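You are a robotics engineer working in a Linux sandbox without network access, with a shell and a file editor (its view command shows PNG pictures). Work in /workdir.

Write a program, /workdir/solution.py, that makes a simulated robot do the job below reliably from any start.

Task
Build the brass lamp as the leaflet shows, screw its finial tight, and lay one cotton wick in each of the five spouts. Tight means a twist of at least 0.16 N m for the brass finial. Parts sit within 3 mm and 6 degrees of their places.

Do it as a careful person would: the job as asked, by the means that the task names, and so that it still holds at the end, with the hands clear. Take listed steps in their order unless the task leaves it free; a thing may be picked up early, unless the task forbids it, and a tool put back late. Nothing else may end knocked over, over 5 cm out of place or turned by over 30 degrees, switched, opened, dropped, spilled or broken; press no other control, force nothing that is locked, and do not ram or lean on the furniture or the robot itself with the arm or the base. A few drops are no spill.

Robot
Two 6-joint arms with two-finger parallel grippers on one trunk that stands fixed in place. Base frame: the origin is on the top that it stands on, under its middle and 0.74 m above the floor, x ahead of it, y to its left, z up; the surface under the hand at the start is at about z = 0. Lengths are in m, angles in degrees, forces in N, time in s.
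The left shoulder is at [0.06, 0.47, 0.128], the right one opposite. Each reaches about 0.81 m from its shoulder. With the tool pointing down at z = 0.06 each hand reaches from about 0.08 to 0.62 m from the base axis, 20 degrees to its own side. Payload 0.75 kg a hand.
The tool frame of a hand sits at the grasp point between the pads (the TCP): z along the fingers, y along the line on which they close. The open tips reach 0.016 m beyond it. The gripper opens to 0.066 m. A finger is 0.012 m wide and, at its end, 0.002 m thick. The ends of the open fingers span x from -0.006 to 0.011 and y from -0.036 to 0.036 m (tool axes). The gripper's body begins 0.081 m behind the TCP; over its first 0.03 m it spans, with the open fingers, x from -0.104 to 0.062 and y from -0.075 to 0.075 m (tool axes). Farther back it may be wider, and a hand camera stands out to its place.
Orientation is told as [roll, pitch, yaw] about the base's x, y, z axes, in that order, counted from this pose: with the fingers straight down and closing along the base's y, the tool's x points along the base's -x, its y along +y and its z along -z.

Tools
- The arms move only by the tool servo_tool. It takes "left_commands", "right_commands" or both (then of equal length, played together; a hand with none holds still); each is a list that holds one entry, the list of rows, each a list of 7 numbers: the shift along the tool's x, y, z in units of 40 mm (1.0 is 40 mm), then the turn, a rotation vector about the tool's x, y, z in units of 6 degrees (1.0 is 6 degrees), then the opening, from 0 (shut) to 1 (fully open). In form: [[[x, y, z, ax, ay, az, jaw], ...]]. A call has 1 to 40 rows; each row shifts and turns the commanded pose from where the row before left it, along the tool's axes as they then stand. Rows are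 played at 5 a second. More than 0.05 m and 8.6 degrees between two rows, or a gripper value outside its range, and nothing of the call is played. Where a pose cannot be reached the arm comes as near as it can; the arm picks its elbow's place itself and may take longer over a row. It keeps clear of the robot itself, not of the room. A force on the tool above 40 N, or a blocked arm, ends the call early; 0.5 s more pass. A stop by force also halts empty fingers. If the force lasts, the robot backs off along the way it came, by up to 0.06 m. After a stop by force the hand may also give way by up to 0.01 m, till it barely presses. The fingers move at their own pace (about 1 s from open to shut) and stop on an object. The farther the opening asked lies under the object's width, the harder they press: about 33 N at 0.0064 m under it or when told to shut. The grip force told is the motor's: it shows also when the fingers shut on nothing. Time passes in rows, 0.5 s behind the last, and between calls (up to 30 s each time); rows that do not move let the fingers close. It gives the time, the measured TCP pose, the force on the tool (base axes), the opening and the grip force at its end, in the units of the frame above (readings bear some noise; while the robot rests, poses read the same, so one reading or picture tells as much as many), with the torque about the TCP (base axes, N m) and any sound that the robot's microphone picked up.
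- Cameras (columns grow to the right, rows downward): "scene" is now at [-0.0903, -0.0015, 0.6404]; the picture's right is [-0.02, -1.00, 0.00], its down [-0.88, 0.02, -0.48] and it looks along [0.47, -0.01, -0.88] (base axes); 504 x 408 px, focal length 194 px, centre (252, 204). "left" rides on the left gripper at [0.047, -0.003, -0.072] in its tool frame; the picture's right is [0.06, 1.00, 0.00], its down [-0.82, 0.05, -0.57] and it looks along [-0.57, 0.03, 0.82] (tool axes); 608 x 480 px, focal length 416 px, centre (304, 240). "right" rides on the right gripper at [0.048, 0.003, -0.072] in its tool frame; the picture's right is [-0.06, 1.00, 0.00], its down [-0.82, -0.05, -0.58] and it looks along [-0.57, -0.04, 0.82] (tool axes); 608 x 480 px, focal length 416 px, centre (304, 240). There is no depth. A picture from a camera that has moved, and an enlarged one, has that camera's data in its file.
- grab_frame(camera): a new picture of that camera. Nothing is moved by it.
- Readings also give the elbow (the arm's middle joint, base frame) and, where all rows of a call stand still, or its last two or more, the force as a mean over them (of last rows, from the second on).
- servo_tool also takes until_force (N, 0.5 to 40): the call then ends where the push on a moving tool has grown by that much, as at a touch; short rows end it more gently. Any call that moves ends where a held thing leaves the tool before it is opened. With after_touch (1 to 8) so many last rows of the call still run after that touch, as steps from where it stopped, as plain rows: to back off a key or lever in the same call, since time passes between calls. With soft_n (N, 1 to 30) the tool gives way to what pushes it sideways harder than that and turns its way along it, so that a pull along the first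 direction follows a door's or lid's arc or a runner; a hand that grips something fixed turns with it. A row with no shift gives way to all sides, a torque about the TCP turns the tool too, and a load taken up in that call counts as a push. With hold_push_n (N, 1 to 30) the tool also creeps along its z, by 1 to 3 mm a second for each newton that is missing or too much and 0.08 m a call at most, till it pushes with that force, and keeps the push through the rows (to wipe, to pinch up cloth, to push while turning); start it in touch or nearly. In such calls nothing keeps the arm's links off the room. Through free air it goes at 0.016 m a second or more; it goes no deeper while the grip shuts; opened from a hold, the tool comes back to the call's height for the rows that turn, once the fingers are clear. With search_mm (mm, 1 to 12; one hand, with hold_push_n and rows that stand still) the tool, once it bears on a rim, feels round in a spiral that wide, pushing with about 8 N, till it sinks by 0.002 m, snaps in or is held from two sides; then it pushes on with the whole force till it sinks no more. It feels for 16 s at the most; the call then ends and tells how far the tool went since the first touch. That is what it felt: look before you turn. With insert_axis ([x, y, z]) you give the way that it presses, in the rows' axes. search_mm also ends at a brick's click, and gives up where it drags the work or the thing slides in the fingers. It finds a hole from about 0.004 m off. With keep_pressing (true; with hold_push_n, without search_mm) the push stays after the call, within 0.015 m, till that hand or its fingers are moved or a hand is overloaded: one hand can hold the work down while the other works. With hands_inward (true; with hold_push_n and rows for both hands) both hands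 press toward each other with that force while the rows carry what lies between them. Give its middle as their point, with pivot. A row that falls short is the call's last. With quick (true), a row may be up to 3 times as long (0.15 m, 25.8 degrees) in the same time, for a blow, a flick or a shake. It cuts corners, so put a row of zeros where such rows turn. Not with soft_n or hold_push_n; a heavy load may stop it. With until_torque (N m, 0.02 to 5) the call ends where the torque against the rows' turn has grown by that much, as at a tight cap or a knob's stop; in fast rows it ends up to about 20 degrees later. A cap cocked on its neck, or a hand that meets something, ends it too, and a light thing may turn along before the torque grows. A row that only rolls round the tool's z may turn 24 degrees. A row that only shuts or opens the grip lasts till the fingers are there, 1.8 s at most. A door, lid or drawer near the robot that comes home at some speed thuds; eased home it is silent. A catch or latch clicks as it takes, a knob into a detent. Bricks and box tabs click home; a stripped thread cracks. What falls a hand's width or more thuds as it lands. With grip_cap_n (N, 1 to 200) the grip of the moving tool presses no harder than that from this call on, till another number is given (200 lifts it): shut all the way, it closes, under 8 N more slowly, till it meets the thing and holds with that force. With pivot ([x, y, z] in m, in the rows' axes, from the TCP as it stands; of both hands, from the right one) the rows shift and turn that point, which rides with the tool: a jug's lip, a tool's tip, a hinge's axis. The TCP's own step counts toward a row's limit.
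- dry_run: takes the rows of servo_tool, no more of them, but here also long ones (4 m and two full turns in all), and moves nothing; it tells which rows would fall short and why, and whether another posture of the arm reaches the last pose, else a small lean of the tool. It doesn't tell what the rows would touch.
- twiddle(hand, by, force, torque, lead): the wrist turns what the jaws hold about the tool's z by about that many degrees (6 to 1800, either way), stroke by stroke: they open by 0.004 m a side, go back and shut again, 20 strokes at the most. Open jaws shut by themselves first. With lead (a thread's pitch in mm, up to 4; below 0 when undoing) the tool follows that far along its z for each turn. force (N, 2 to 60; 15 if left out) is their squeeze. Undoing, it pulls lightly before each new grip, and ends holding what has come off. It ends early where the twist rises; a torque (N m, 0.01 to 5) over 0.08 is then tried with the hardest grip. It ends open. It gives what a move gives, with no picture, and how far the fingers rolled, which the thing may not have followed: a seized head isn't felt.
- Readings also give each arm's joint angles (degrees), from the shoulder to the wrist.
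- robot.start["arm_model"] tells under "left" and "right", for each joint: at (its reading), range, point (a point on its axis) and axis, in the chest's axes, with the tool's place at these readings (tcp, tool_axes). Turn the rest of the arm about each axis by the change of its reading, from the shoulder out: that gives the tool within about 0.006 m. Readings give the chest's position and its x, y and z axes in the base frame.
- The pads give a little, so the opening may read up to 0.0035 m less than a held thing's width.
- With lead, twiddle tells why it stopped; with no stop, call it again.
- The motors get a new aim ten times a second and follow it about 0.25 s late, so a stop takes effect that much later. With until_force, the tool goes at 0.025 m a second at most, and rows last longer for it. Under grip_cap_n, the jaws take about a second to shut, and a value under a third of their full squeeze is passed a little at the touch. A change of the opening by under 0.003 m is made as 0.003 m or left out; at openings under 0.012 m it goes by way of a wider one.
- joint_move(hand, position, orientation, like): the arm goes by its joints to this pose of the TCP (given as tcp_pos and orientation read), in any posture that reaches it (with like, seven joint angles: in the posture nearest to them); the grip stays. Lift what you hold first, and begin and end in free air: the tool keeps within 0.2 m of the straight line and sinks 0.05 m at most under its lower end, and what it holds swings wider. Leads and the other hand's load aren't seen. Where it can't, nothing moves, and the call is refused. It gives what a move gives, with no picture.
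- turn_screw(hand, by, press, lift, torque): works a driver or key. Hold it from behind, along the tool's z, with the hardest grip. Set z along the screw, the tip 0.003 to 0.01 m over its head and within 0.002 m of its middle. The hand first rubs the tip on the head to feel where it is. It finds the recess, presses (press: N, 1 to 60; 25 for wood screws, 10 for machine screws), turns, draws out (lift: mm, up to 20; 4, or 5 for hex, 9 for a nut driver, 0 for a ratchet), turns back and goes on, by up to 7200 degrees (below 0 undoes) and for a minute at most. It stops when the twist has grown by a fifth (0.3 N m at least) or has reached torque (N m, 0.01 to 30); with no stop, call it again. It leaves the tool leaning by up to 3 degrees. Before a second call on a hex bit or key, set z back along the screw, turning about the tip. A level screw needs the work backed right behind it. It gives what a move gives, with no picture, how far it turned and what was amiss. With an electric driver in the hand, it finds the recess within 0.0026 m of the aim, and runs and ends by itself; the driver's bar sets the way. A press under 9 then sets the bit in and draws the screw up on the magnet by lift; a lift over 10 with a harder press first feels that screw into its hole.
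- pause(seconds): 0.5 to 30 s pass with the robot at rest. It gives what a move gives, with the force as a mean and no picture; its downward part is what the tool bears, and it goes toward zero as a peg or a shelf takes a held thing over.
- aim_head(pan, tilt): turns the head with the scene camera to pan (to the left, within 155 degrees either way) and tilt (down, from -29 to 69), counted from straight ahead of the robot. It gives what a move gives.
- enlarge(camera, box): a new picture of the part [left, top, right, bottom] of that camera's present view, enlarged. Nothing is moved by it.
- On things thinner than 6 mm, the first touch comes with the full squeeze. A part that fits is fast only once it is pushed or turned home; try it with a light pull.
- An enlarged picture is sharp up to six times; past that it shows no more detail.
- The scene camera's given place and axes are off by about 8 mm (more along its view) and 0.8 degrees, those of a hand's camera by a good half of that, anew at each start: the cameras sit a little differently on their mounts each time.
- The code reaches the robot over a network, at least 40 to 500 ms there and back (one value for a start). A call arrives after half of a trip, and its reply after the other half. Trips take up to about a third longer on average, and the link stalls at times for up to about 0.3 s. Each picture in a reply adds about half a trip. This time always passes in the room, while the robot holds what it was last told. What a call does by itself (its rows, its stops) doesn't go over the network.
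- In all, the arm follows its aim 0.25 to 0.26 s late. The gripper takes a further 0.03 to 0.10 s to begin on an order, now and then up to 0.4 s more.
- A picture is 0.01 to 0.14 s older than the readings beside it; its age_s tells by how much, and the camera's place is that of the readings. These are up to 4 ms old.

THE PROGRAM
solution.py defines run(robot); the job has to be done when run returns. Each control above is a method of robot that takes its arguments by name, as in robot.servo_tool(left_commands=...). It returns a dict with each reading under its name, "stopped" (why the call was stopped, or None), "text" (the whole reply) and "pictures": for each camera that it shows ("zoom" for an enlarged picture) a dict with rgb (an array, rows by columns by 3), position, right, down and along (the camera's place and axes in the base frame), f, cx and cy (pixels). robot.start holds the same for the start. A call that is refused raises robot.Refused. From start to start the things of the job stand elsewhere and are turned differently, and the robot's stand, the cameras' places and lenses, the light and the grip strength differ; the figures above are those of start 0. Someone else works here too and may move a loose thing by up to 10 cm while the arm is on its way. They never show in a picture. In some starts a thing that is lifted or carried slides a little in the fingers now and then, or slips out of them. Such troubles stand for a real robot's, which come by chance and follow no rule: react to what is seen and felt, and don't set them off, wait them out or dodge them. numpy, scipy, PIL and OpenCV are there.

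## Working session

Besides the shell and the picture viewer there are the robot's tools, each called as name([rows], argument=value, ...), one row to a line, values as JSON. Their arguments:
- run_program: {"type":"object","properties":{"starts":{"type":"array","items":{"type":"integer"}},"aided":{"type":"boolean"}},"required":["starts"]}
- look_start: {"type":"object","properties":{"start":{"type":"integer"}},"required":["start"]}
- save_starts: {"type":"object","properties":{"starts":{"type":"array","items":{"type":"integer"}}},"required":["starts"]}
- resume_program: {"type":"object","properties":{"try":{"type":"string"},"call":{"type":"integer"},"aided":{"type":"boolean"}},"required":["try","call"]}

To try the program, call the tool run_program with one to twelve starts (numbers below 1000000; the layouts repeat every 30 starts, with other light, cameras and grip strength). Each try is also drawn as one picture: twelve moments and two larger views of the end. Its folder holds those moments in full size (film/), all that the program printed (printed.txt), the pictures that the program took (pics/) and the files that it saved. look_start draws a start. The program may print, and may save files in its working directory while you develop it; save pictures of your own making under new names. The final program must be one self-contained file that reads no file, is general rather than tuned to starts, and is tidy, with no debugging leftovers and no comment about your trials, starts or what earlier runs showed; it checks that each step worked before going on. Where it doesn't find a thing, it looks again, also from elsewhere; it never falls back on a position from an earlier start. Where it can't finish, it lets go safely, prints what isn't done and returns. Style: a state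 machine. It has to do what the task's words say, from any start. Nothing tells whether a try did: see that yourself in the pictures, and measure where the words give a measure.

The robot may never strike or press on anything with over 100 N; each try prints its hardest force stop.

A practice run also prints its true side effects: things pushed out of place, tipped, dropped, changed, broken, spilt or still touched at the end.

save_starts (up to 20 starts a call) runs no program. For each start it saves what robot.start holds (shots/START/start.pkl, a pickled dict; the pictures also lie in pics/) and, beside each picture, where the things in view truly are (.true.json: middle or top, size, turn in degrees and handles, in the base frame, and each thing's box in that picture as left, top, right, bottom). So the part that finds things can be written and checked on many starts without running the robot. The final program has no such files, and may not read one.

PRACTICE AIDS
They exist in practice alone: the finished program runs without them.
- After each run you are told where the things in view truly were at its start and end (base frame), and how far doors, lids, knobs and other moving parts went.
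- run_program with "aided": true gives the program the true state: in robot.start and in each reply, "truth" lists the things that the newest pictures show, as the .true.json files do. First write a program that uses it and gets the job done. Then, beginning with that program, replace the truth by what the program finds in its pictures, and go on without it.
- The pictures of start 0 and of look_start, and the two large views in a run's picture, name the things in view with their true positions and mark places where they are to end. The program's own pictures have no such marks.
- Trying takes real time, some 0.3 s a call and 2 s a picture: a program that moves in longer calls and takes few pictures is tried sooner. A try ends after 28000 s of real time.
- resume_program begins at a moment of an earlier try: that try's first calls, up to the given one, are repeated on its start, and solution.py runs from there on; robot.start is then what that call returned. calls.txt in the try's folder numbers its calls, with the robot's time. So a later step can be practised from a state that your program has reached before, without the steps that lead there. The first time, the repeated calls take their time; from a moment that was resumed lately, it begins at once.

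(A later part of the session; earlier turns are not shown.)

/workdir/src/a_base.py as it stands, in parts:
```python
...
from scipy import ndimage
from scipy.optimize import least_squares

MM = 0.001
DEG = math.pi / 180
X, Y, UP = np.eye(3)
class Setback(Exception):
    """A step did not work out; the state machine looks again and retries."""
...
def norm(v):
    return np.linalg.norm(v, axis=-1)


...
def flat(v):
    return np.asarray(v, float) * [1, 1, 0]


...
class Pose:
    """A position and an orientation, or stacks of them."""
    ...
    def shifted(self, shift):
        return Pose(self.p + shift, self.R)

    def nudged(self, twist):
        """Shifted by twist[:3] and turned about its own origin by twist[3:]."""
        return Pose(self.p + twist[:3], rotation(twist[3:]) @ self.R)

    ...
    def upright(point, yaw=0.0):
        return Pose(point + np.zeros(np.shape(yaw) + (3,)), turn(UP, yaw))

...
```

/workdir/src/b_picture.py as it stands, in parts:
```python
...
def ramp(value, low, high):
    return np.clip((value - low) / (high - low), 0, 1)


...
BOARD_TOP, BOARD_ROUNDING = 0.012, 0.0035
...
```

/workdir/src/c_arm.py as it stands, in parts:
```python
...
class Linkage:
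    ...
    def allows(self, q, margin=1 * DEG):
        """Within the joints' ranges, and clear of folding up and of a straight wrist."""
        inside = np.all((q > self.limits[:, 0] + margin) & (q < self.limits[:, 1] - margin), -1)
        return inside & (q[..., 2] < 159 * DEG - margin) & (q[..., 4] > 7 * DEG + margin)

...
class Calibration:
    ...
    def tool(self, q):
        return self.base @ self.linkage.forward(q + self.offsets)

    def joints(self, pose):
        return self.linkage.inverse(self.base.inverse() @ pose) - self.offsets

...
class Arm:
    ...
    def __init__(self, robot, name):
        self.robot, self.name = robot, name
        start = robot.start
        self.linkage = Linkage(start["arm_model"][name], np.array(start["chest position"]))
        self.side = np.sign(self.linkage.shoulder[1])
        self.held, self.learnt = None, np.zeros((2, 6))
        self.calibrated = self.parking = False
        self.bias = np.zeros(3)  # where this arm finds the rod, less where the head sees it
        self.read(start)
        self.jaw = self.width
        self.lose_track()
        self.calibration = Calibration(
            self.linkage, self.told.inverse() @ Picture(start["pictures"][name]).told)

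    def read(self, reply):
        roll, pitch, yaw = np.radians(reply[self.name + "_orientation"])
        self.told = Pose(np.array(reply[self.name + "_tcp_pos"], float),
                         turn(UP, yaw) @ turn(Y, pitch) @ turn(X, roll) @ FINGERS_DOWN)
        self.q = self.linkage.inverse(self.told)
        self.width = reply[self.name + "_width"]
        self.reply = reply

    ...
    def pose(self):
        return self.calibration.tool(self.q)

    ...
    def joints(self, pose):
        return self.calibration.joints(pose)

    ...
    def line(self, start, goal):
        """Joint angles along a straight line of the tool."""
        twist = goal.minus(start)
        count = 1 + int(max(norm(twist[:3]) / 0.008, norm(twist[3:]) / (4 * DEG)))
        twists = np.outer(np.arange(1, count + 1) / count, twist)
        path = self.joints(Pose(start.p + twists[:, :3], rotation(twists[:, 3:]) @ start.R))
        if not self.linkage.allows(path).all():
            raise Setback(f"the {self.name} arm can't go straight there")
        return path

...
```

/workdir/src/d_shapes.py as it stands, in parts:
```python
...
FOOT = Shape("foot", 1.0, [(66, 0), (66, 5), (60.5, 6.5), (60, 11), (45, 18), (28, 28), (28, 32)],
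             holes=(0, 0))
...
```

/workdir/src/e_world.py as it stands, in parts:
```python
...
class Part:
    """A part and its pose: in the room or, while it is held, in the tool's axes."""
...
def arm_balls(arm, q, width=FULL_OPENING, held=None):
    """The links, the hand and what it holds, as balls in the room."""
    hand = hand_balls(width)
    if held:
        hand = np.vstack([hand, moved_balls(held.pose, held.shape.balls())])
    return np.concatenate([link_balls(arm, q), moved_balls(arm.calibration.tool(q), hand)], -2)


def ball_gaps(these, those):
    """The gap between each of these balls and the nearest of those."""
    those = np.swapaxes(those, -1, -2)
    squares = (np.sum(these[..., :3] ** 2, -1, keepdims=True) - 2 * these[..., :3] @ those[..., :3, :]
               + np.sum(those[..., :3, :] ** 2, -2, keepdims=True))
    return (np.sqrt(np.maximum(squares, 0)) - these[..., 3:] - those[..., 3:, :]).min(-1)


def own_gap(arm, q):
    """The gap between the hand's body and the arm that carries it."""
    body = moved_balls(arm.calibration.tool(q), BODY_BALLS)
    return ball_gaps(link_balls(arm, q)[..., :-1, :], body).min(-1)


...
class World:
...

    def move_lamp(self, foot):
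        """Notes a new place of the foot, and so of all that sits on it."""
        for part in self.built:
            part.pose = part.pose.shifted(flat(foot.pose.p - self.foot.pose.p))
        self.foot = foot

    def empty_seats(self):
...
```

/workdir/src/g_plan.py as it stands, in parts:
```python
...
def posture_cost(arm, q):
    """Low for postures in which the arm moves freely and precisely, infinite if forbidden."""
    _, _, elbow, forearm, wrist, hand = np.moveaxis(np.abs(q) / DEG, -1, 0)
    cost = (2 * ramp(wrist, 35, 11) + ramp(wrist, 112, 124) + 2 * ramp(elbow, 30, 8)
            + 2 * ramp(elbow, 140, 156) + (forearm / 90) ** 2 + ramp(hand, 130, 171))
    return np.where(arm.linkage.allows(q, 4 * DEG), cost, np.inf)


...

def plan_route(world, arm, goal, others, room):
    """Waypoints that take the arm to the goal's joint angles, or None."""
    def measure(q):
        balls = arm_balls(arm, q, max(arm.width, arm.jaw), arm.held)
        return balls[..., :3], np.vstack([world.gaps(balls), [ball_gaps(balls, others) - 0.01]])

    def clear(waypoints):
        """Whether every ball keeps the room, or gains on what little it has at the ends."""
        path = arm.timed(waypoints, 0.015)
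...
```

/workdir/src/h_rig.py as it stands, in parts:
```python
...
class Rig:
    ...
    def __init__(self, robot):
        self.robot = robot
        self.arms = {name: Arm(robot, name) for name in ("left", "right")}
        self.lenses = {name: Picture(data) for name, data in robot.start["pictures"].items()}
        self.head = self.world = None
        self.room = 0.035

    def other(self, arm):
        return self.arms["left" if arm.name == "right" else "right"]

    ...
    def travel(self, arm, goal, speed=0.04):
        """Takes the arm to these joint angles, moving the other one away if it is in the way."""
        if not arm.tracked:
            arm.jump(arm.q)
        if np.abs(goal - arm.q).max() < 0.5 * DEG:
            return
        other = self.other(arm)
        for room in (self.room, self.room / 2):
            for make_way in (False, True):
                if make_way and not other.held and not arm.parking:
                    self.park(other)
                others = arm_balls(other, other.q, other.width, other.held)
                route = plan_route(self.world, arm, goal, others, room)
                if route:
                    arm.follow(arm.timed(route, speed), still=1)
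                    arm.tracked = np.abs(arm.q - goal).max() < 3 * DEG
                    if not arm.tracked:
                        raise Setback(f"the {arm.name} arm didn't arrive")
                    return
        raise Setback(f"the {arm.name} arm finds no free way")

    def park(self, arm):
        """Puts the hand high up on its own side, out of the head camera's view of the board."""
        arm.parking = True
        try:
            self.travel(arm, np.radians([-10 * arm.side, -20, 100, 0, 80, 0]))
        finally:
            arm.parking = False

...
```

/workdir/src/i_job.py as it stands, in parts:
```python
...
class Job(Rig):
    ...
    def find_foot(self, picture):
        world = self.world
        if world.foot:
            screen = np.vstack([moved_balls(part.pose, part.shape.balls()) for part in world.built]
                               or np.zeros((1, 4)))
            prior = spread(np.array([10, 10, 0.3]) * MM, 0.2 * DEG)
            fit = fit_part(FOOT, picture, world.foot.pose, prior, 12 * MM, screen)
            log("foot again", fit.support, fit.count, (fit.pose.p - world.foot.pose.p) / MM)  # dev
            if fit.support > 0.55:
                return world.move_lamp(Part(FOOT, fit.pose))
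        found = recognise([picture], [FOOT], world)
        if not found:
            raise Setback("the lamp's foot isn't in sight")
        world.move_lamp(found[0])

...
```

```bash
cd /workdir && grep -v "cal \|^\[.*\]    " /tmp/m0.txt | head -175 | cut -c1-200
```

```text
[  0     0] STATE orient
[  1     0] board [ 0.2  -0.02  0.  ] 0.95
[  6     8] board [ 0.2  -0.02  0.  ] 0.95
[  6     8] STATE survey
[  9     8] STATE calibrate_arms
[ 23    40] calibrated left [2.4  1.31 1.54 1.87 2.36 0.92 3.33] [ 0.05  0.1   0.24 -0.05 -0.21  0.17] [-1.88 -0.25  1.33] [-0.05 -0.06  0.05] [-0.05  0.02 -0.25]
[ 39    85] calibrated right [1.14 1.89 1.28 3.43 1.04 1.89 4.86] [ 0.04 -0.07  0.16  0.01 -0.1   0.14] [-1.61  0.54 -0.35] [-0.03 -0.06  0.04] [ 0.08 -0.15 -0.06]
[ 40    89] STATE choose
[ 40    89] plan bell piece thread left 1.65 tilt 55.00 goal [0. 0. 1.] [ -78.   17.  124.   54.   74. -142.] [ -87.   23.  105.   75.   46. -111.]
[ 40    89] STATE pick
[ 42    93] close look 1.04 [0.37 2.28 0.05] [ 0.24  0.07 -0.48]
[ 44    97] at grasp [-0.05 -0.05  0.03]
[ 45    98] closed 26.95 26.63 25.00
[ 47   100] in hand 0.84 0.84 81 [-0.13  0.09 -0.2 ] [-0.04  0.1   0.06] 26.95
[ 47   100] STATE thread
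[ 49   104] in hand 0.84 0.84 81 [-0.01  0.01  0.02] [ 0.01  0.04 -0.01] 26.95
[ 51   106]   sight left sup 0.84 n 81 rod 0.00 0.000 miss -0.13 (model -0.13) lean 0.1 (0.0) dz -0.0 [-0.48 -0.88]
[ 53   111]   sight right sup 0.88 n 128 rod 0.20 0.285 miss -0.15 (model 0.14) lean 0.3 (-0.0) dz -0.0 [0.67 0.74]
[ 55   116]   sight right sup 0.99 n 76 rod -0.90 0.279 miss -0.35 (model -0.00) lean -0.1 (0.0) dz -0.3 [ 0.85 -0.53]
[ 55   116] aligned [ 0.45 -0.02  0.  ] (array([-0.14,  0.99,  0.  ]), 0.00027428750449121894) lean [0.11 0.32]
[ 57   119]   down to -6.5 [-0.01 -0.03 -0.1 ] [0. 0.] [0, 0, 0]
[ 58   121]   down to -18.0 [ 0.09  0.04 -0.11] [0. 0.] [0, 0, 0]
[ 59   122]   down to -29.5 [ 0.08  0.   -0.02] [0. 0.] [0, 0, 0]
[ 60   124]   down to -41.0 [ 0.08  0.07 -0.03] [0. 0.] [0, 0, 0]
[ 61   126]   down to -52.5 [ 0.07  0.03 -0.04] [0. 0.] [0, 0, 0]
[ 62   128]   down to -102.5 [ 0.05  0.02 -0.07] [0. 0.] [0, 0, 0]
[ 63   131]   down to -152.5 [-0.12  0.03 -0.08] [0. 0.] [0, 0, 0]
[ 64   133]   down to -184.0 [-0.1  -0.05 -0.08] [0. 0.] [0, 0, 0]
[ 67   136] seated 0.75 [ 0.02  1.1  -0.77]
[ 67   136] STATE choose
[ 67   136] plan large collar thread left 1.79 tilt 50.00 goal [0. 0. 1.] [-104.   17.  127.   67.   56. -135.] [ -86.   21.  102.   65.   45. -100.]
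[ 67   136] STATE pick
[ 69   138] close look 1.15 [ 0.6   1.48 -0.19] [ 0.42 -0.1  -1.42]
[ 71   142] at grasp [-0.02  0.08 -0.13]
[ 72   143] closed 53.95 54.00 25.00
[ 74   145] in hand 0.66 0.66 116 [-0.1   0.2  -0.24] [-0.01 -0.07  0.02] 53.95
[ 74   145] STATE thread
[ 76   149] in hand 0.85 0.85 116 [-0.01 -0.01  0.01] [-0.01 -0.    0.01] 53.95
[ 78   151]   sight left sup 0.84 n 116 rod -0.10 0.265 miss 0.07 (model -0.02) lean -0.0 (-0.0) dz 0.0 [-0.47 -0.88]
[ 79   151]   sight right sup 0.89 n 62 rod 0.00 0.264 miss -0.27 (model -0.09) lean 0.1 (0.0) dz -0.4 [ 0.85 -0.53]
[ 79   151] aligned [ 0.66 -0.02  0.  ] (array([0.97, 0.26, 0.  ]), 0.0002568243275890442) lean [ 0.07 -0.03]
[ 81   154]   down to -6.5 [0.09 0.03 0.03] [0. 0.] [0, 0, 0]
[ 82   156]   down to -18.0 [0.09 0.09 0.02] [0. 0.] [0, 0, 0]
[ 83   158]   down to -29.5 [0.18 0.05 0.01] [0. 0.] [0, 0, 0]
[ 84   160]   down to -79.5 [ 0.16  0.12 -0.01] [0. 0.] [0, 0, 0]
[ 85   163]   down to -129.5 [0.35 0.11 0.08] [0. 0.] [0, 0, 0]
[ 86   164]   down to -152.0 [ 0.46  0.11 -0.01] [0. 0.] [0, 0, 0]
[ 89   167] seated 0.75 [ 0.    0.72 -0.83]
[ 89   167] STATE choose
[ 89   167] plan vase piece thread left 0.58 tilt 35.00 goal [0. 0. 1.] [ -67.   24.   96.   31.   79. -129.] [-84.  30.  71.  36.  78. -92.]
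[ 89   167] STATE pick
[ 91   172] close look 1.04 [ 0.51  1.51 -0.14] [0.13 0.29 1.54]
[ 93   176] at grasp [-0.02  0.06 -0.05]
[ 94   177] closed 22.95 23.14 25.00
[ 96   179] in hand 0.80 0.80 128 [-0.1  0.1 -0.2] [-0.05  0.03  0.03] 22.95
[ 96   179] STATE thread
[ 98   183] in hand 0.80 0.80 128 [-0.01 -0.    0.01] [ 0.   -0.01 -0.  ] 22.95
[100   185]   sight left sup 0.80 n 128 rod 0.00 0.000 miss -0.42 (model -0.42) lean -0.2 (-0.2) dz 0.0 [ 0.02 -1.  ]
[102   191]   sight right sup 0.90 n 112 rod 0.20 0.292 miss 0.55 (model 0.29) lean 0.5 (0.1) dz -0.2 [0.67 0.74]
[104   195]   sight right sup 0.97 n 73 rod 0.00 0.292 miss -0.27 (model -0.09) lean -0.1 (0.0) dz -0.7 [ 0.93 -0.37]
[104   195] aligned [ 0.63 -0.35  0.  ] (array([-0.23,  0.97,  0.  ]), 0.0003079259914104454) lean [0.11 0.6 ]
[106   199]   down to -6.5 [-0.15  0.12  0.76] [0. 0.] [0, 0, 0]
[107   201]   down to -18.0 [-0.17  0.1   0.73] [0. 0.] [0, 0, 0]
[108   203]   down to -29.5 [-0.18  0.06  0.6 ] [0. 0.] [0, 0, 0]
[109   205]   down to -41.0 [-0.2   0.03  0.58] [0. 0.] [0, 0, 0]
[110   207]   down to -52.5 [-0.11  0.09  0.56] [0. 0.] [0, 0, 0]
[111   209]   down to -64.0 [-0.13  0.06  0.55] [0. 0.] [0, 0, 0]
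[112   212]   down to -114.0 [ 0.03  0.08 -0.08] [0. 0.] [0, 0, 0]
[113   214]   down to -141.0 [0.1  0.02 0.02] [0. 0.] [0, 0, 0]
[116   217] seated 0.63 [-0.15  0.67 -0.29]
[116   217] STATE choose
[116   217] plan small collar thread left 0.73 tilt 30.00 goal [0. 0. 1.] [-57.   3. 135. -36.  56. 127.] [-62.  21.  80. -28.  64.  68.]
[116   217] STATE pick
[118   224] close look 1.15 [-0.55  0.9   0.04] [ 0.06 -0.11  0.06]
[120   228] at grasp [-0.05 -0.03  0.03]
[121   229] closed 39.95 40.00 25.00
[123   230] in hand 0.86 0.87 104 [-0.11  0.11 -0.27] [ 0.04 -0.09 -0.02] 39.95
[123   230] STATE thread
[125   235] in hand 0.86 0.86 104 [-0. -0. -0.] [ 0.   -0.02 -0.  ] 39.95
[127   237]   sight left sup 0.83 n 104 rod -0.20 0.265 miss 0.48 (model 0.28) lean 0.2 (0.2) dz -0.0 [-0.89  0.46]
[129   240]   sight right sup 0.93 n 59 rod 0.00 0.277 miss 0.11 (model -0.01) lean 0.1 (0.1) dz -0.1 [0.67 0.74]
[129   240] aligned [ 0.75 -0.54  0.  ] (array([-0.18,  0.98,  0.  ]), 0.00028686222086303205) lean [-0.06  0.21]
[131   244]   down to -6.5 [-0.08  0.11  0.73] [0. 0.] [0, 0, 0]
[132   246]   down to -18.0 [0.01 0.07 0.52] [0. 0.] [0, 0, 0]
[133   248]   down to -29.5 [0.   0.03 0.11] [0. 0.] [0, 0, 0]
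[134   251]   down to -79.5 [ 0.06  0.07 -0.2 ] [0. 0.] [0, 0, 0]
[135   252]   down to -96.0 [ 0.06  0.04 -0.1 ] [0. 0.] [0, 0, 0]
[138   255] seated 0.74 [-0.01  0.45 -0.39]
[138   255] STATE choose
[138   255] plan stem bead thread left 0.93 tilt 15.00 goal [0. 0. 1.] [-51.  -3. 136. -16.  55. 129.] [-66.  28.  63. -14.  82.  65.]
[138   255] STATE pick
[140   258] close look 1.03 [-0.45  1.3   0.01] [ 0.04 -0.1  -0.21]
[142   262] at grasp [-0.03  0.05 -0.02]
[143   263] closed 29.95 29.68 25.00
[145   264] in hand 0.76 0.76 88 [-0.15 -0.1  -0.25] [ 0.06 -0.1  -0.02] 29.95
[145   264] STATE thread
[147   269] in hand 0.76 0.76 88 [-0.01  0.01  0.01] [-0.06 -0.02  0.02] 29.95
[149   271]   sight left sup 0.75 n 88 rod 0.00 0.269 miss 0.36 (model 0.38) lean 0.2 (0.2) dz 0.0 [-0.8  0.6]
[150   271]   sight right sup 1.00 n 44 rod 0.00 0.283 miss 0.05 (model 0.02) lean 0.4 (0.1) dz -0.3 [0.67 0.74]
[150   271] aligned [ 0.72 -0.55  0.  ] (array([-0.09,  1.  ,  0.  ]), 0.00026022259922844313) lean [0.13 0.43]
[152   275]   down to -6.5 [-0.13 -0.03  0.38] [0. 0.] [0, 0, 0]
[153   276]   down to -18.0 [-0.15  0.04  0.36] [0. 0.] [0, 0, 0]
[154   278]   down to -29.5 [-0.16  0.    0.35] [0. 0.] [0, 0, 0]
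[155   280]   down to -41.0 [-0.27 -0.04  0.34] [0. 0.] [0, 0, 0]
[156   282]   down to -85.0 [0.03 0.   0.32] [0. 0.] [0, 0, 0]
[159   285] seated 0.41 [ 0.08  0.42 -0.16]
[159   285] STATE choose
[159   285] plan flared piece thread left 0.38 tilt 15.00 goal [0. 0. 1.] [-65.   7. 121.  -2.  37.   7.] [-70.  22.  67.  -3.  76.  10.]
[159   285] STATE pick
[161   288] close look 1.06 [ 0.44  1.17 -0.23] [ 0.17  0.04 -0.02]
[163   292] at grasp [0.05 0.02 0.05]
[164   293] closed 43.95 44.00 25.00
[166   294] in hand 0.59 0.59 115 [ 0.04  0.22 -0.37] [-0.11  0.01  0.03] 43.95
[166   294] STATE thread
[168   299] in hand 0.71 0.71 115 [-0.01 -0.02 -0.01] [ 0.05 -0.05 -0.01] 43.95
[170   300]   sight left sup 0.72 n 115 rod -0.20 0.265 miss 0.24 (model 0.05) lean 0.1 (0.0) dz -0.0 [-0.98 -0.22]
[172   307]   sight right sup 0.95 n 76 rod 0.10 0.283 miss -0.25 (model -0.41) lean -0.3 (-0.1) dz -0.5 [ 0.47 -0.88]
[172   307] aligned [ 0.86 -0.35  0.  ] (array([0.42, 0.91, 0.  ]), 0.00029165684504837703) lean [-0.11  0.25]
[174   311]   down to -6.5 [-0.36  0.    0.3 ] [0. 0.] [0, 0, 0]
[175   312]   down to -18.0 [-0.37 -0.03  0.29] [0. 0.] [0, 0, 0]
[176   314]   down to -29.5 [-0.33  0.02  0.28] [0. 0.] [0, 0, 0]
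[177   316]   down to -41.0 [-0.19 -0.02  0.17] [0. 0.] [0, 0, 0]
[178   318]   down to -65.0 [0.19 0.1  0.17] [0. 0.] [0, 0, 0]
[181   320] seated 0.52 [-0.09  0.11 -0.48]
[181   320] STATE choose
[181   320] plan oil dish thread right 0.51 tilt 23.51 goal [0. 0. 1.] [ 77.   8. 121. -25.  61.  21.] [ 85.  11.  80. -23.  83. -25.]
[181   320] STATE pick
[183   324] close look 0.94 [-0.18 -0.42 -0.04] [-0.23 -0.08  0.02]
[185   328] at grasp [-0.04 -0.03 -0.01]
[186   329] closed 4.20 4.00 25.00
[188   331] in hand 0.92 0.92 61 [-0.02 -0.17  0.3 ] [ 0.15 -0.13  0.03] 4.20
[188   331] STATE thread
[191   340] in hand 0.78 0.79 60 [-0.24 -0.25  0.48] [ 0.18 -0.15 -0.08] 4.20
[194   345]   sight left sup 0.97 n 128 rod 0.20 0.293 miss 0.57 (model 0.25) lean 0.3 (0.2) dz 0.5 [-0.93 -0.38]
[196   349]   sight left sup 0.97 n 131 rod -0.40 0.293 miss -0.52 (model -0.28) lean -0.2 (-0.2) dz 1.4 [-0.67  0.74]
[196   349] aligned [-0.25  1.04  0.  ] (array([0.22, 0.98, 0.  ]), 0.0003068499912749738) lean [-0.17 -0.4 ]
[198   353]   down to -6.5 [ 0.11 -0.31  1.35] [0. 0.] [0, 0, 0]
[199   355]   down to -18.0 [-0.01 -0.02  0.05] [0. 0.] [0, 0, 0]
[200   356]   down to -29.5 [-0.13 -0.19  1.04] [0. 0.] [0, 0, 0]
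[201   358]   down to -40.0 [ 0.1  -0.07  0.14] [0. 0.] [0, 0, 0]
[204   360] seated 0.60 [-0.34 -0.09 -0.62]
[204   360] STATE choose
[204   360] plan top sleeve thread right 0.83 tilt 10.00 goal [0. 0. 1.] [  85.   16.  108.  -11.   50. -119.] [  73.   19.   66.   -8.   89. -127.]
[204   360] STATE pick
[207   371] close look 1.03 [-0.72 -0.34 -1.24] [ 0.01 -0.   -0.02]
[209   375] at grasp [0.01 0.05 0.05]
[210   376] closed 22.95 23.00 25.00
[212   377] in hand 0.76 0.76 82 [ 0.14 -0.14 -0.26] [-0.09  0.09 -0.02] 22.95
[212   377] STATE thread
[214   382] in hand 0.32 0.24 82 [0.04 0.42 0.1 ] [-1.31  0.28 -0.22] 22.95
[216   384]   sight right sup 0.35 n 82 rod 0.00 0.000 miss -0.44 (model 0.07) lean 1.6 (0.0) dz -0.2 [-0.27  0.96]
[218   389]   sight left sup 0.58 n 84 rod 0.10 0.183 miss 0.08 (model 0.00) lean 0.0 (0.0) dz 1.0 [-0.68  0.74]
[220   395]   sight left sup 0.47 n 36 rod 0.10 0.208 miss -0.63 (model -0.15) lean 0.2 (-0.0) dz 0.2 [-0.61 -0.79]
[220   395] aligned [-0.55  0.65  0.  ] (array([1.  , 0.04, 0.  ]), 0.00027260620068151) lean [-0.12 -0.1 ]
[222   398]   down to -6.5 [-0.05  0.04 -0.18] [0. 0.] [0, 0, 0]
[223   400]   down to -18.0 [ 0.08  0.03 -0.17] [0. 0.] [0, 0, 0]
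[224   401]   down to -28.0 [ 0.09  0.01 -0.18] [0. 0.] [0, 0, 0]
[227   404] seated 0.22 [-0.06 -0.08 -0.58]
[227   404] STATE choose
[227   404] plan finial set_down right 5.95 tilt 110.00 goal [  29.81 -179.21 -194.04] [ 80.  18. 108.  23.  39. 151.] [ 58.  17. 109.  -8.  72. -20.]
[227   404] STATE pick
Setback: the right arm finds no free way
[228   408] STATE recover
[230   409] STATE survey
[234   416] foot again 1.00 60 [ 0.13 -0.01 -0.12]
[234   416] STATE calibrate_arms
[234   416] STATE choose
[234   416] plan finial set_down right 5.96 tilt 110.00 goal [  29.68 -179.2  -194.04] [ 80.  18. 108.  23.  39. 151.] [ 58.  17. 109.  -8.  72. -20.]
[234   416] STATE pick
Setback: the right arm finds no free way
[234   416] STATE recover
[236   418] STATE survey
[239   418] foot again 1.00 60 [ 0.02  0.   -0.12]
[239   418] STATE calibrate_arms
[239   418] STATE choose
```

```bash
cd /workdir && python - <<'E'
s=open('src/g_plan.py').read()
a=s.index("def plan_route(")
s=s[:a]+'''def waypoints_near(arm, ends, random, count=70):
    """Random postures round each end of a route and above the way between them."""
    sizes = random.choice([0.02, 0.04, 0.08], (count, 1))
    twists = sizes * (random.normal(size=(count, 6)) * [1, 1, 0.7, 3, 3, 3] + [0, 0, 1.2, 0, 0, 0])
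    twists[:3] = np.outer([0.05, 0.12, 0.2], [0, 0, 1, 0, 0, 0])
    between = ends[0] + random.random((count, 6)) * (ends[1] - ends[0])
    between += random.random((count, 1)) * (np.radians([0, -25, 100, 0, 85, 0]) - between) * [0, 1, 1, 1, 1, 0]
    between[:, 0] += random.normal(size=count) * 20 * DEG
    q = np.vstack([between] + [arm.joints(arm.calibration.tool(end).nudged(twists)) for end in ends])
    return q[arm.linkage.allows(q)]


def plan_route(world, arm, goal, others, room, random):
    """Waypoints that take the arm to the goal's joint angles, or None."""
    def measure(q):
        balls = arm_balls(arm, q, max(arm.width, arm.jaw), arm.held)
        return balls[..., :3], np.vstack([world.gaps(balls), [ball_gaps(balls, others) - 0.01]])

    def free(q):
        """Where every ball keeps the room, or gains on what little it has at the ends."""
        places, gaps = measure(q)
        needed = np.minimum(*(gap - 2 * MM + 0.25 * norm(places - place) for place, gap in zip(
            end_places, np.moveaxis(end_gaps, 1, 0)[:, :, None])))
        return (own_gap(arm, q) > own_room) & np.all(gaps > np.minimum(needed, room), (0, 2))

    def joined(a, b):
        path = np.linspace(a, b, 3 + int(np.abs(b - a) @ [0.5, 0.5, 0.4, 0.2, 0.2, 0.1] / 0.02))[1:-1]
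        return free(path[::5]).all() and free(path).all()

    ends = np.array([arm.q, goal])
    end_places, end_gaps = measure(ends)
    own_room = min(0, own_gap(arm, ends).min() - 3 * MM)
    if joined(*ends):
        return ends[1:]
    nodes = waypoints_near(arm, ends, random)
    nodes = np.vstack([ends, nodes[free(nodes)]])
    lengths = norm((nodes[:, None] - nodes) * [2, 2, 2, 1, 1, 0.5]) + 0.3
    checked = np.zeros(lengths.shape, bool)
    for _ in range(400):
        onward, route = dijkstra(lengths, indices=1, return_predecessors=True)[1], [0]
        if onward[0] < 0:
            break
        while route[-1] != 1:
            route.append(onward[route[-1]])
        for a, b in sorted(zip(route, route[1:]), key=min):
            if not (checked[a, b] or joined(nodes[a], nodes[b])):
                lengths[a, b] = lengths[b, a] = np.inf
                break
            checked[a, b] = checked[b, a] = True
        else:
            return nodes[route[1:]]
    return None


'''
s=s.replace('''    return np.where(arm.linkage.allows(q, 4 * DEG), cost, np.inf)
''','''    for shunned in arm.shunned:
        cost = cost + 4 * ramp(norm(q - shunned), 45 * DEG, 15 * DEG)
    return np.where(arm.linkage.allows(q, 4 * DEG), cost, np.inf)
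''')
open('src/g_plan.py','w').write(s)
s=open('src/a_base.py').read()
s=s.replace("from scipy.optimize import least_squares\n","from scipy.optimize import least_squares\nfrom scipy.sparse.csgraph import dijkstra\n")
open('src/a_base.py','w').write(s)
s=open('src/c_arm.py').read()
s=s.replace('''        self.read(start)
        self.jaw''','''        self.shunned = []  # postures that have given trouble
        self.read(start)
        self.jaw''')
open('src/c_arm.py','w').write(s)
s=open('src/h_rig.py').read()
s=s.replace("        self.room = 0.035\n","        self.room, self.random = 0.035, np.random.default_rng(0)\n")
s=s.replace("route = plan_route(self.world, arm, goal, others, room)\n                if route:","route = plan_route(self.world, arm, goal, others, room, self.random)\n                if route is not None:")
s=s.replace('''        raise Setback(f"the {arm.name} arm finds no free way")''','''        arm.shunned.append(goal)
        raise Setback(f"the {arm.name} arm finds no free way")''')
s=s.replace('''            for make_way in (False, True):
                if make_way and not other.held and not arm.parking:
                    self.park(other)
                others = arm_balls(other, other.q, other.width, other.held)
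''','''            for make_way in (False, True):
                others = arm_balls(other, other.q, other.width, other.held)
                blocked = ball_gaps(arm_balls(arm, goal, arm.jaw, arm.held), others).min() < 0.01
                if (make_way or blocked) and not other.held and not arm.parking:
                    self.park(other)
                    others = arm_balls(other, other.q, other.width)
''')
open('src/h_rig.py','w').write(s)
s=open('src/i_job.py').read()
s=s.replace("return world.move_lamp(Part(FOOT, fit.pose))","return world.move_lamp(fit.pose.p)").replace("world.move_lamp(found[0])","world.move_lamp(found[0].pose.p)")
open('src/i_job.py','w').write(s)
s=open('src/e_world.py').read()
s=s.replace('''    def move_lamp(self, foot):
        """Notes a new place of the foot, and so of all that sits on it."""
        for part in self.built:
            part.pose = part.pose.shifted(flat(foot.pose.p - self.foot.pose.p))
        self.foot = foot
''','''    def move_lamp(self, point):
        """Notes a new place of the foot, and so of all that sits on it."""
        for part in self.built:
            part.pose = part.pose.shifted(flat(point - self.foot.pose.p))
        self.foot = Part(FOOT, Pose.upright(flat(point) + BOARD_TOP * UP))
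''')
open('src/e_world.py','w').write(s)
E
grep -n "def nudged" -A3 src/a_base.py
sed -i 's/return Pose(self.p + twist\[:3\], rotation(twist\[3:\]) @ self.R)/return Pose(self.p + twist[..., :3], rotation(twist[..., 3:]) @ self.R)/' src/a_base.py
sed -i 's/path = self.joints(Pose(start.p + twists\[:, :3\], rotation(twists\[:, 3:\]) @ start.R))/path = self.joints(start.nudged(twists))/' src/c_arm.py
(OMP_NUM_THREADS=1 PICS=1 timeout 570 python dev/mock.py 0 > /tmp/m0.txt 2>&1 &  OMP_NUM_THREADS=1 timeout 570 python dev/mock.py 11 > /tmp/m11.txt 2>&1; wait); for f in /tmp/m0.txt /tmp/m11.txt; do grep -n "plan finial" -m1 -A400 $f | cut -c1-190 | grep -v "finial seen\|closed \[\|turned [0-9]" | head -150; tail -5 $f; done
```

```text
114:    def nudged(self, twist):
115-        """Shifted by twist[:3] and turned about its own origin by twist[3:]."""
116-        return Pose(self.p + twist[:3], rotation(twist[3:]) @ self.R)
117-
216:[249   427] plan finial set_down right 5.96 tilt 110.00 goal [  29.69 -179.19 -194.04] [ 80.  18. 108.  23.  39. 151.] [ 58.  17. 109.  -8.  72. -20.]
217-[249   427] STATE pick
218-[253   442] close look 0.99 [-0.49 -0.26 -0.29] [0.46 0.05 0.53]
219-[255   445] at grasp [-0.16 -0.28 -0.16]
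220-[256   446] closed 23.95 23.60 25.00
221-[258   448] in hand 0.90 0.90 81 [-0.16 -0.15  0.76] [ 0.    1.08 -0.01] 23.95
222-[258   448] STATE set_down
223-[260   455] in hand 0.92 0.92 81 [-0.01 -0.    0.01] [-0.    0.03  0.  ] 23.95
224-[264   462] STATE choose
225-[264   462] plan finial set_down right 3.72 tilt 60.00 goal [  25.04 -209.84 -206.  ] [ 31.  -2. 142.  52.  39.  92.] [ 81.  23. 119. -48.  84. 147.]
226-[264   462] STATE pick
227-[266   468] close look 1.00 [-0.17 -0.27 -0.61] [ 0.02 -0.   -0.14]
228-[268   472] at grasp [-0.04  0.01  0.02]
229-[269   473] closed 22.95 23.60 25.00
230-[271   474] in hand 0.96 0.96 107 [-0.13 -0.17  0.18] [-0.02 -0.47  0.03] 22.95
231-[271   474] STATE set_down
232-[273   479] in hand 0.96 0.96 107 [ 0.01 -0.   -0.01] [ 0.    0.02 -0.  ] 22.95
233-[277   486] STATE choose
234-[277   486] plan finial start_finial right 0.42 tilt 5.00 goal [ 0.  0. 11.] [ 51.   0. 130.  -0.  45.   1.] [69. 23. 54.  0. 98. -1.]
235-[277   486] STATE pick
236-[279   490] close look 0.99 [ 0.08  0.15 -0.33] [ 0.09 -0.13  0.04]
237-[281   494] at grasp [ 0.05  0.03 -0.07]
238-[282   495] closed 23.95 23.60 25.00
239-[284   497] in hand 0.85 0.85 96 [ 0.08 -0.11  0.09] [-0.03  0.01  0.  ] 23.95
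240-[284   497] STATE start_finial
241-[286   501] in hand 0.63 0.63 96 [-0.51  0.03  0.23] [-0.06 -0.15  0.01] 23.95
242-[288   503]   sight right sup 0.46 n 74 rod 0.00 0.000 miss 0.23 (model 0.07) lean -0.2 (-0.0) dz 0.1 [ 0.92 -0.39]
243-[290   507]   sight left sup 0.67 n 58 rod -0.10 0.283 miss 0.53 (model 0.19) lean 0.1 (0.2) dz 0.4 [-0.98 -0.21]
244-[292   510]   sight left sup 0.64 n 53 rod 0.00 0.244 miss -0.53 (model -0.08) lean 0.1 (-0.1) dz 1.1 [-0.68  0.74]
245-[292   510] aligned [-0.41  1.24  0.  ] (array([0.3 , 0.95, 0.  ]), 0.00035227594165498997) lean [-0.11 -0.  ]
246-[294   514]    pressed [-0.4   0.12 -0.71] [0, 0, 0] [0, 0, 0] w 24.0 [] []
247-[295   514]   sight left sup 0.12 n 62 rod 0.00 0.000 miss -2.00 (model 0.36) lean 0.5 (-0.1) dz -4.1 [-0.68  0.74]
248-[296   516]    turned back [ 0.25  0.5  -0.64] [0, 0, 0] [0, 0, 0] w 24.0 [] []
249-[298   520]    turned on [ 0.09  0.16 -1.45] [0, 0, 0] [0, 0, 0] w 24.0 [] []
250-[300   522]    pulled [-0.12  0.39 -1.45] [0, 0, 0] [0, 0, 0] w 24.0 [] []
251-Setback: the right arm can't go straight there
252-[303   524] STATE recover
253-Setback: the right arm can't go straight there
254-[305   525] STATE recover
255-Setback: the right arm can't go straight there
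256-[307   526] STATE recover
257-Setback: the right arm can't go straight there
258-[309   527] STATE recover
259-Setback: the right arm can't go straight there
260-[311   528] STATE recover
261-Setback: the right arm can't go straight there
262-[313   529] STATE recover
263-Setback: the right arm can't go straight there
264-[315   530] STATE recover
265-Setback: the right arm can't go straight there
266-[317   531] STATE end
267-RESULT 0 built 9 tight False loose ['wick', 'wick', 'wick', 'wick', 'wick'] time 531 cpu 164 calls 317
Setback: the right arm can't go straight there
[315   530] STATE recover
Setback: the right arm can't go straight there
[317   531] STATE end
RESULT 0 built 9 tight False loose ['wick', 'wick', 'wick', 'wick', 'wick'] time 531 cpu 164 calls 317
188:[224   373] plan finial set_down right 2.94 tilt 40.00 goal [-124.94  150.18 -206.  ] [ 85.  28. 105. -70.  50. -61.] [ 77.  48.  61. -19.  34.  29.]
189-[224   373] STATE pick
190-[226   380] close look 1.00 [-1.28 -1.01 -1.16] [-0.08  0.26 -0.01]
191-[228   384] at grasp [-0.   -0.13 -0.13]
192-[229   385] closed 23.95 23.60 25.00
193-[231   387] in hand 0.93 0.93 103 [-0.17  0.22 -0.23] [ 0.01 -1.26 -0.01] 23.95
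194-[231   387] STATE set_down
195-[233   393] in hand 0.93 0.93 104 [-0.09  0.01  0.13] [-0.   -0.37  0.  ] 23.95
196-[237   399] STATE choose
197-[237   399] plan finial start_finial left 1.52 tilt 15.00 goal [ 0.  0. 11.] [-59.   3. 128.   9.  35. -26.] [-54.  31.  41.  -0.  93.   1.]
198-[237   399] STATE pick
199-[240   407] close look 1.00 [0.3  0.85 0.02] [0.17 0.   0.14]
200-[242   411] at grasp [-0.07  0.03 -0.03]
201-[243   412] closed 23.95 23.60 25.00
202-[245   413] in hand 0.79 0.79 99 [-0.17 -0.13 -0.07] [-0.04 -0.23  0.01] 23.95
203-[245   413] STATE start_finial
204-[247   418] in hand 0.68 0.68 99 [-0.2   0.02  0.03] [-0.03 -0.25  0.01] 23.95
205-[249   419]   sight left sup 0.52 n 74 rod 0.00 0.254 miss 0.06 (model 0.06) lean -0.0 (-0.0) dz -0.1 [-0.79 -0.61]
206-[251   423]   sight right sup 0.75 n 54 rod 0.00 0.283 miss -0.56 (model -0.49) lean 0.2 (-0.2) dz -1.4 [ 0.85 -0.53]
207-[251   423] aligned [0.13 0.3  0.  ] (array([-0.05,  1.  ,  0.  ]), 0.0003087813433292786) lean [0.18 0.  ]
208-[253   426]    pressed [0.21 0.2  0.11] [0, 0, 0] [0, 0, 0] w 24.0 [] []
209-[254   426]   sight right sup 0.48 n 53 rod 0.00 0.000 miss 0.05 (model 0.07) lean 0.0 (-0.0) dz -1.5 [ 0.85 -0.53]
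210-[255   428]    turned back [0.15 0.15 0.17] [0, 0, 0] [0, 0, 0] w 24.0 [] []
211-[257   431]    turned on [-0.02 -0.06 -0.13] [0, 0, 0] [0, 0, 0] w 24.0 [] []
212-[259   432]    pulled [-0.02  0.04 -0.13] [0, 0, 0] [0, 0, 0] w 24.0 [] []
213-Setback: the left arm can't go straight there
214-[262   434] STATE recover
215-Setback: the left arm can't go straight there
216-[263   435] STATE recover
217-Setback: the left arm can't go straight there
218-[264   435] STATE recover
219-Setback: the left arm can't go straight there
220-[265   436] STATE recover
221-Setback: the left arm can't go straight there
222-[266   436] STATE recover
223-Setback: the left arm can't go straight there
224-[267   437] STATE recover
225-Setback: the left arm can't go straight there
226-[268   437] STATE recover
227-Setback: the left arm can't go straight there
228-[269   438] STATE end
229-RESULT 11 built 9 tight False loose ['wick', 'wick', 'wick', 'wick', 'wick'] time 438 cpu 73 calls 269
Setback: the left arm can't go straight there
[268   437] STATE recover
Setback: the left arm can't go straight there
[269   438] STATE end
RESULT 11 built 9 tight False loose ['wick', 'wick', 'wick', 'wick', 'wick'] time 438 cpu 73 calls 269
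```

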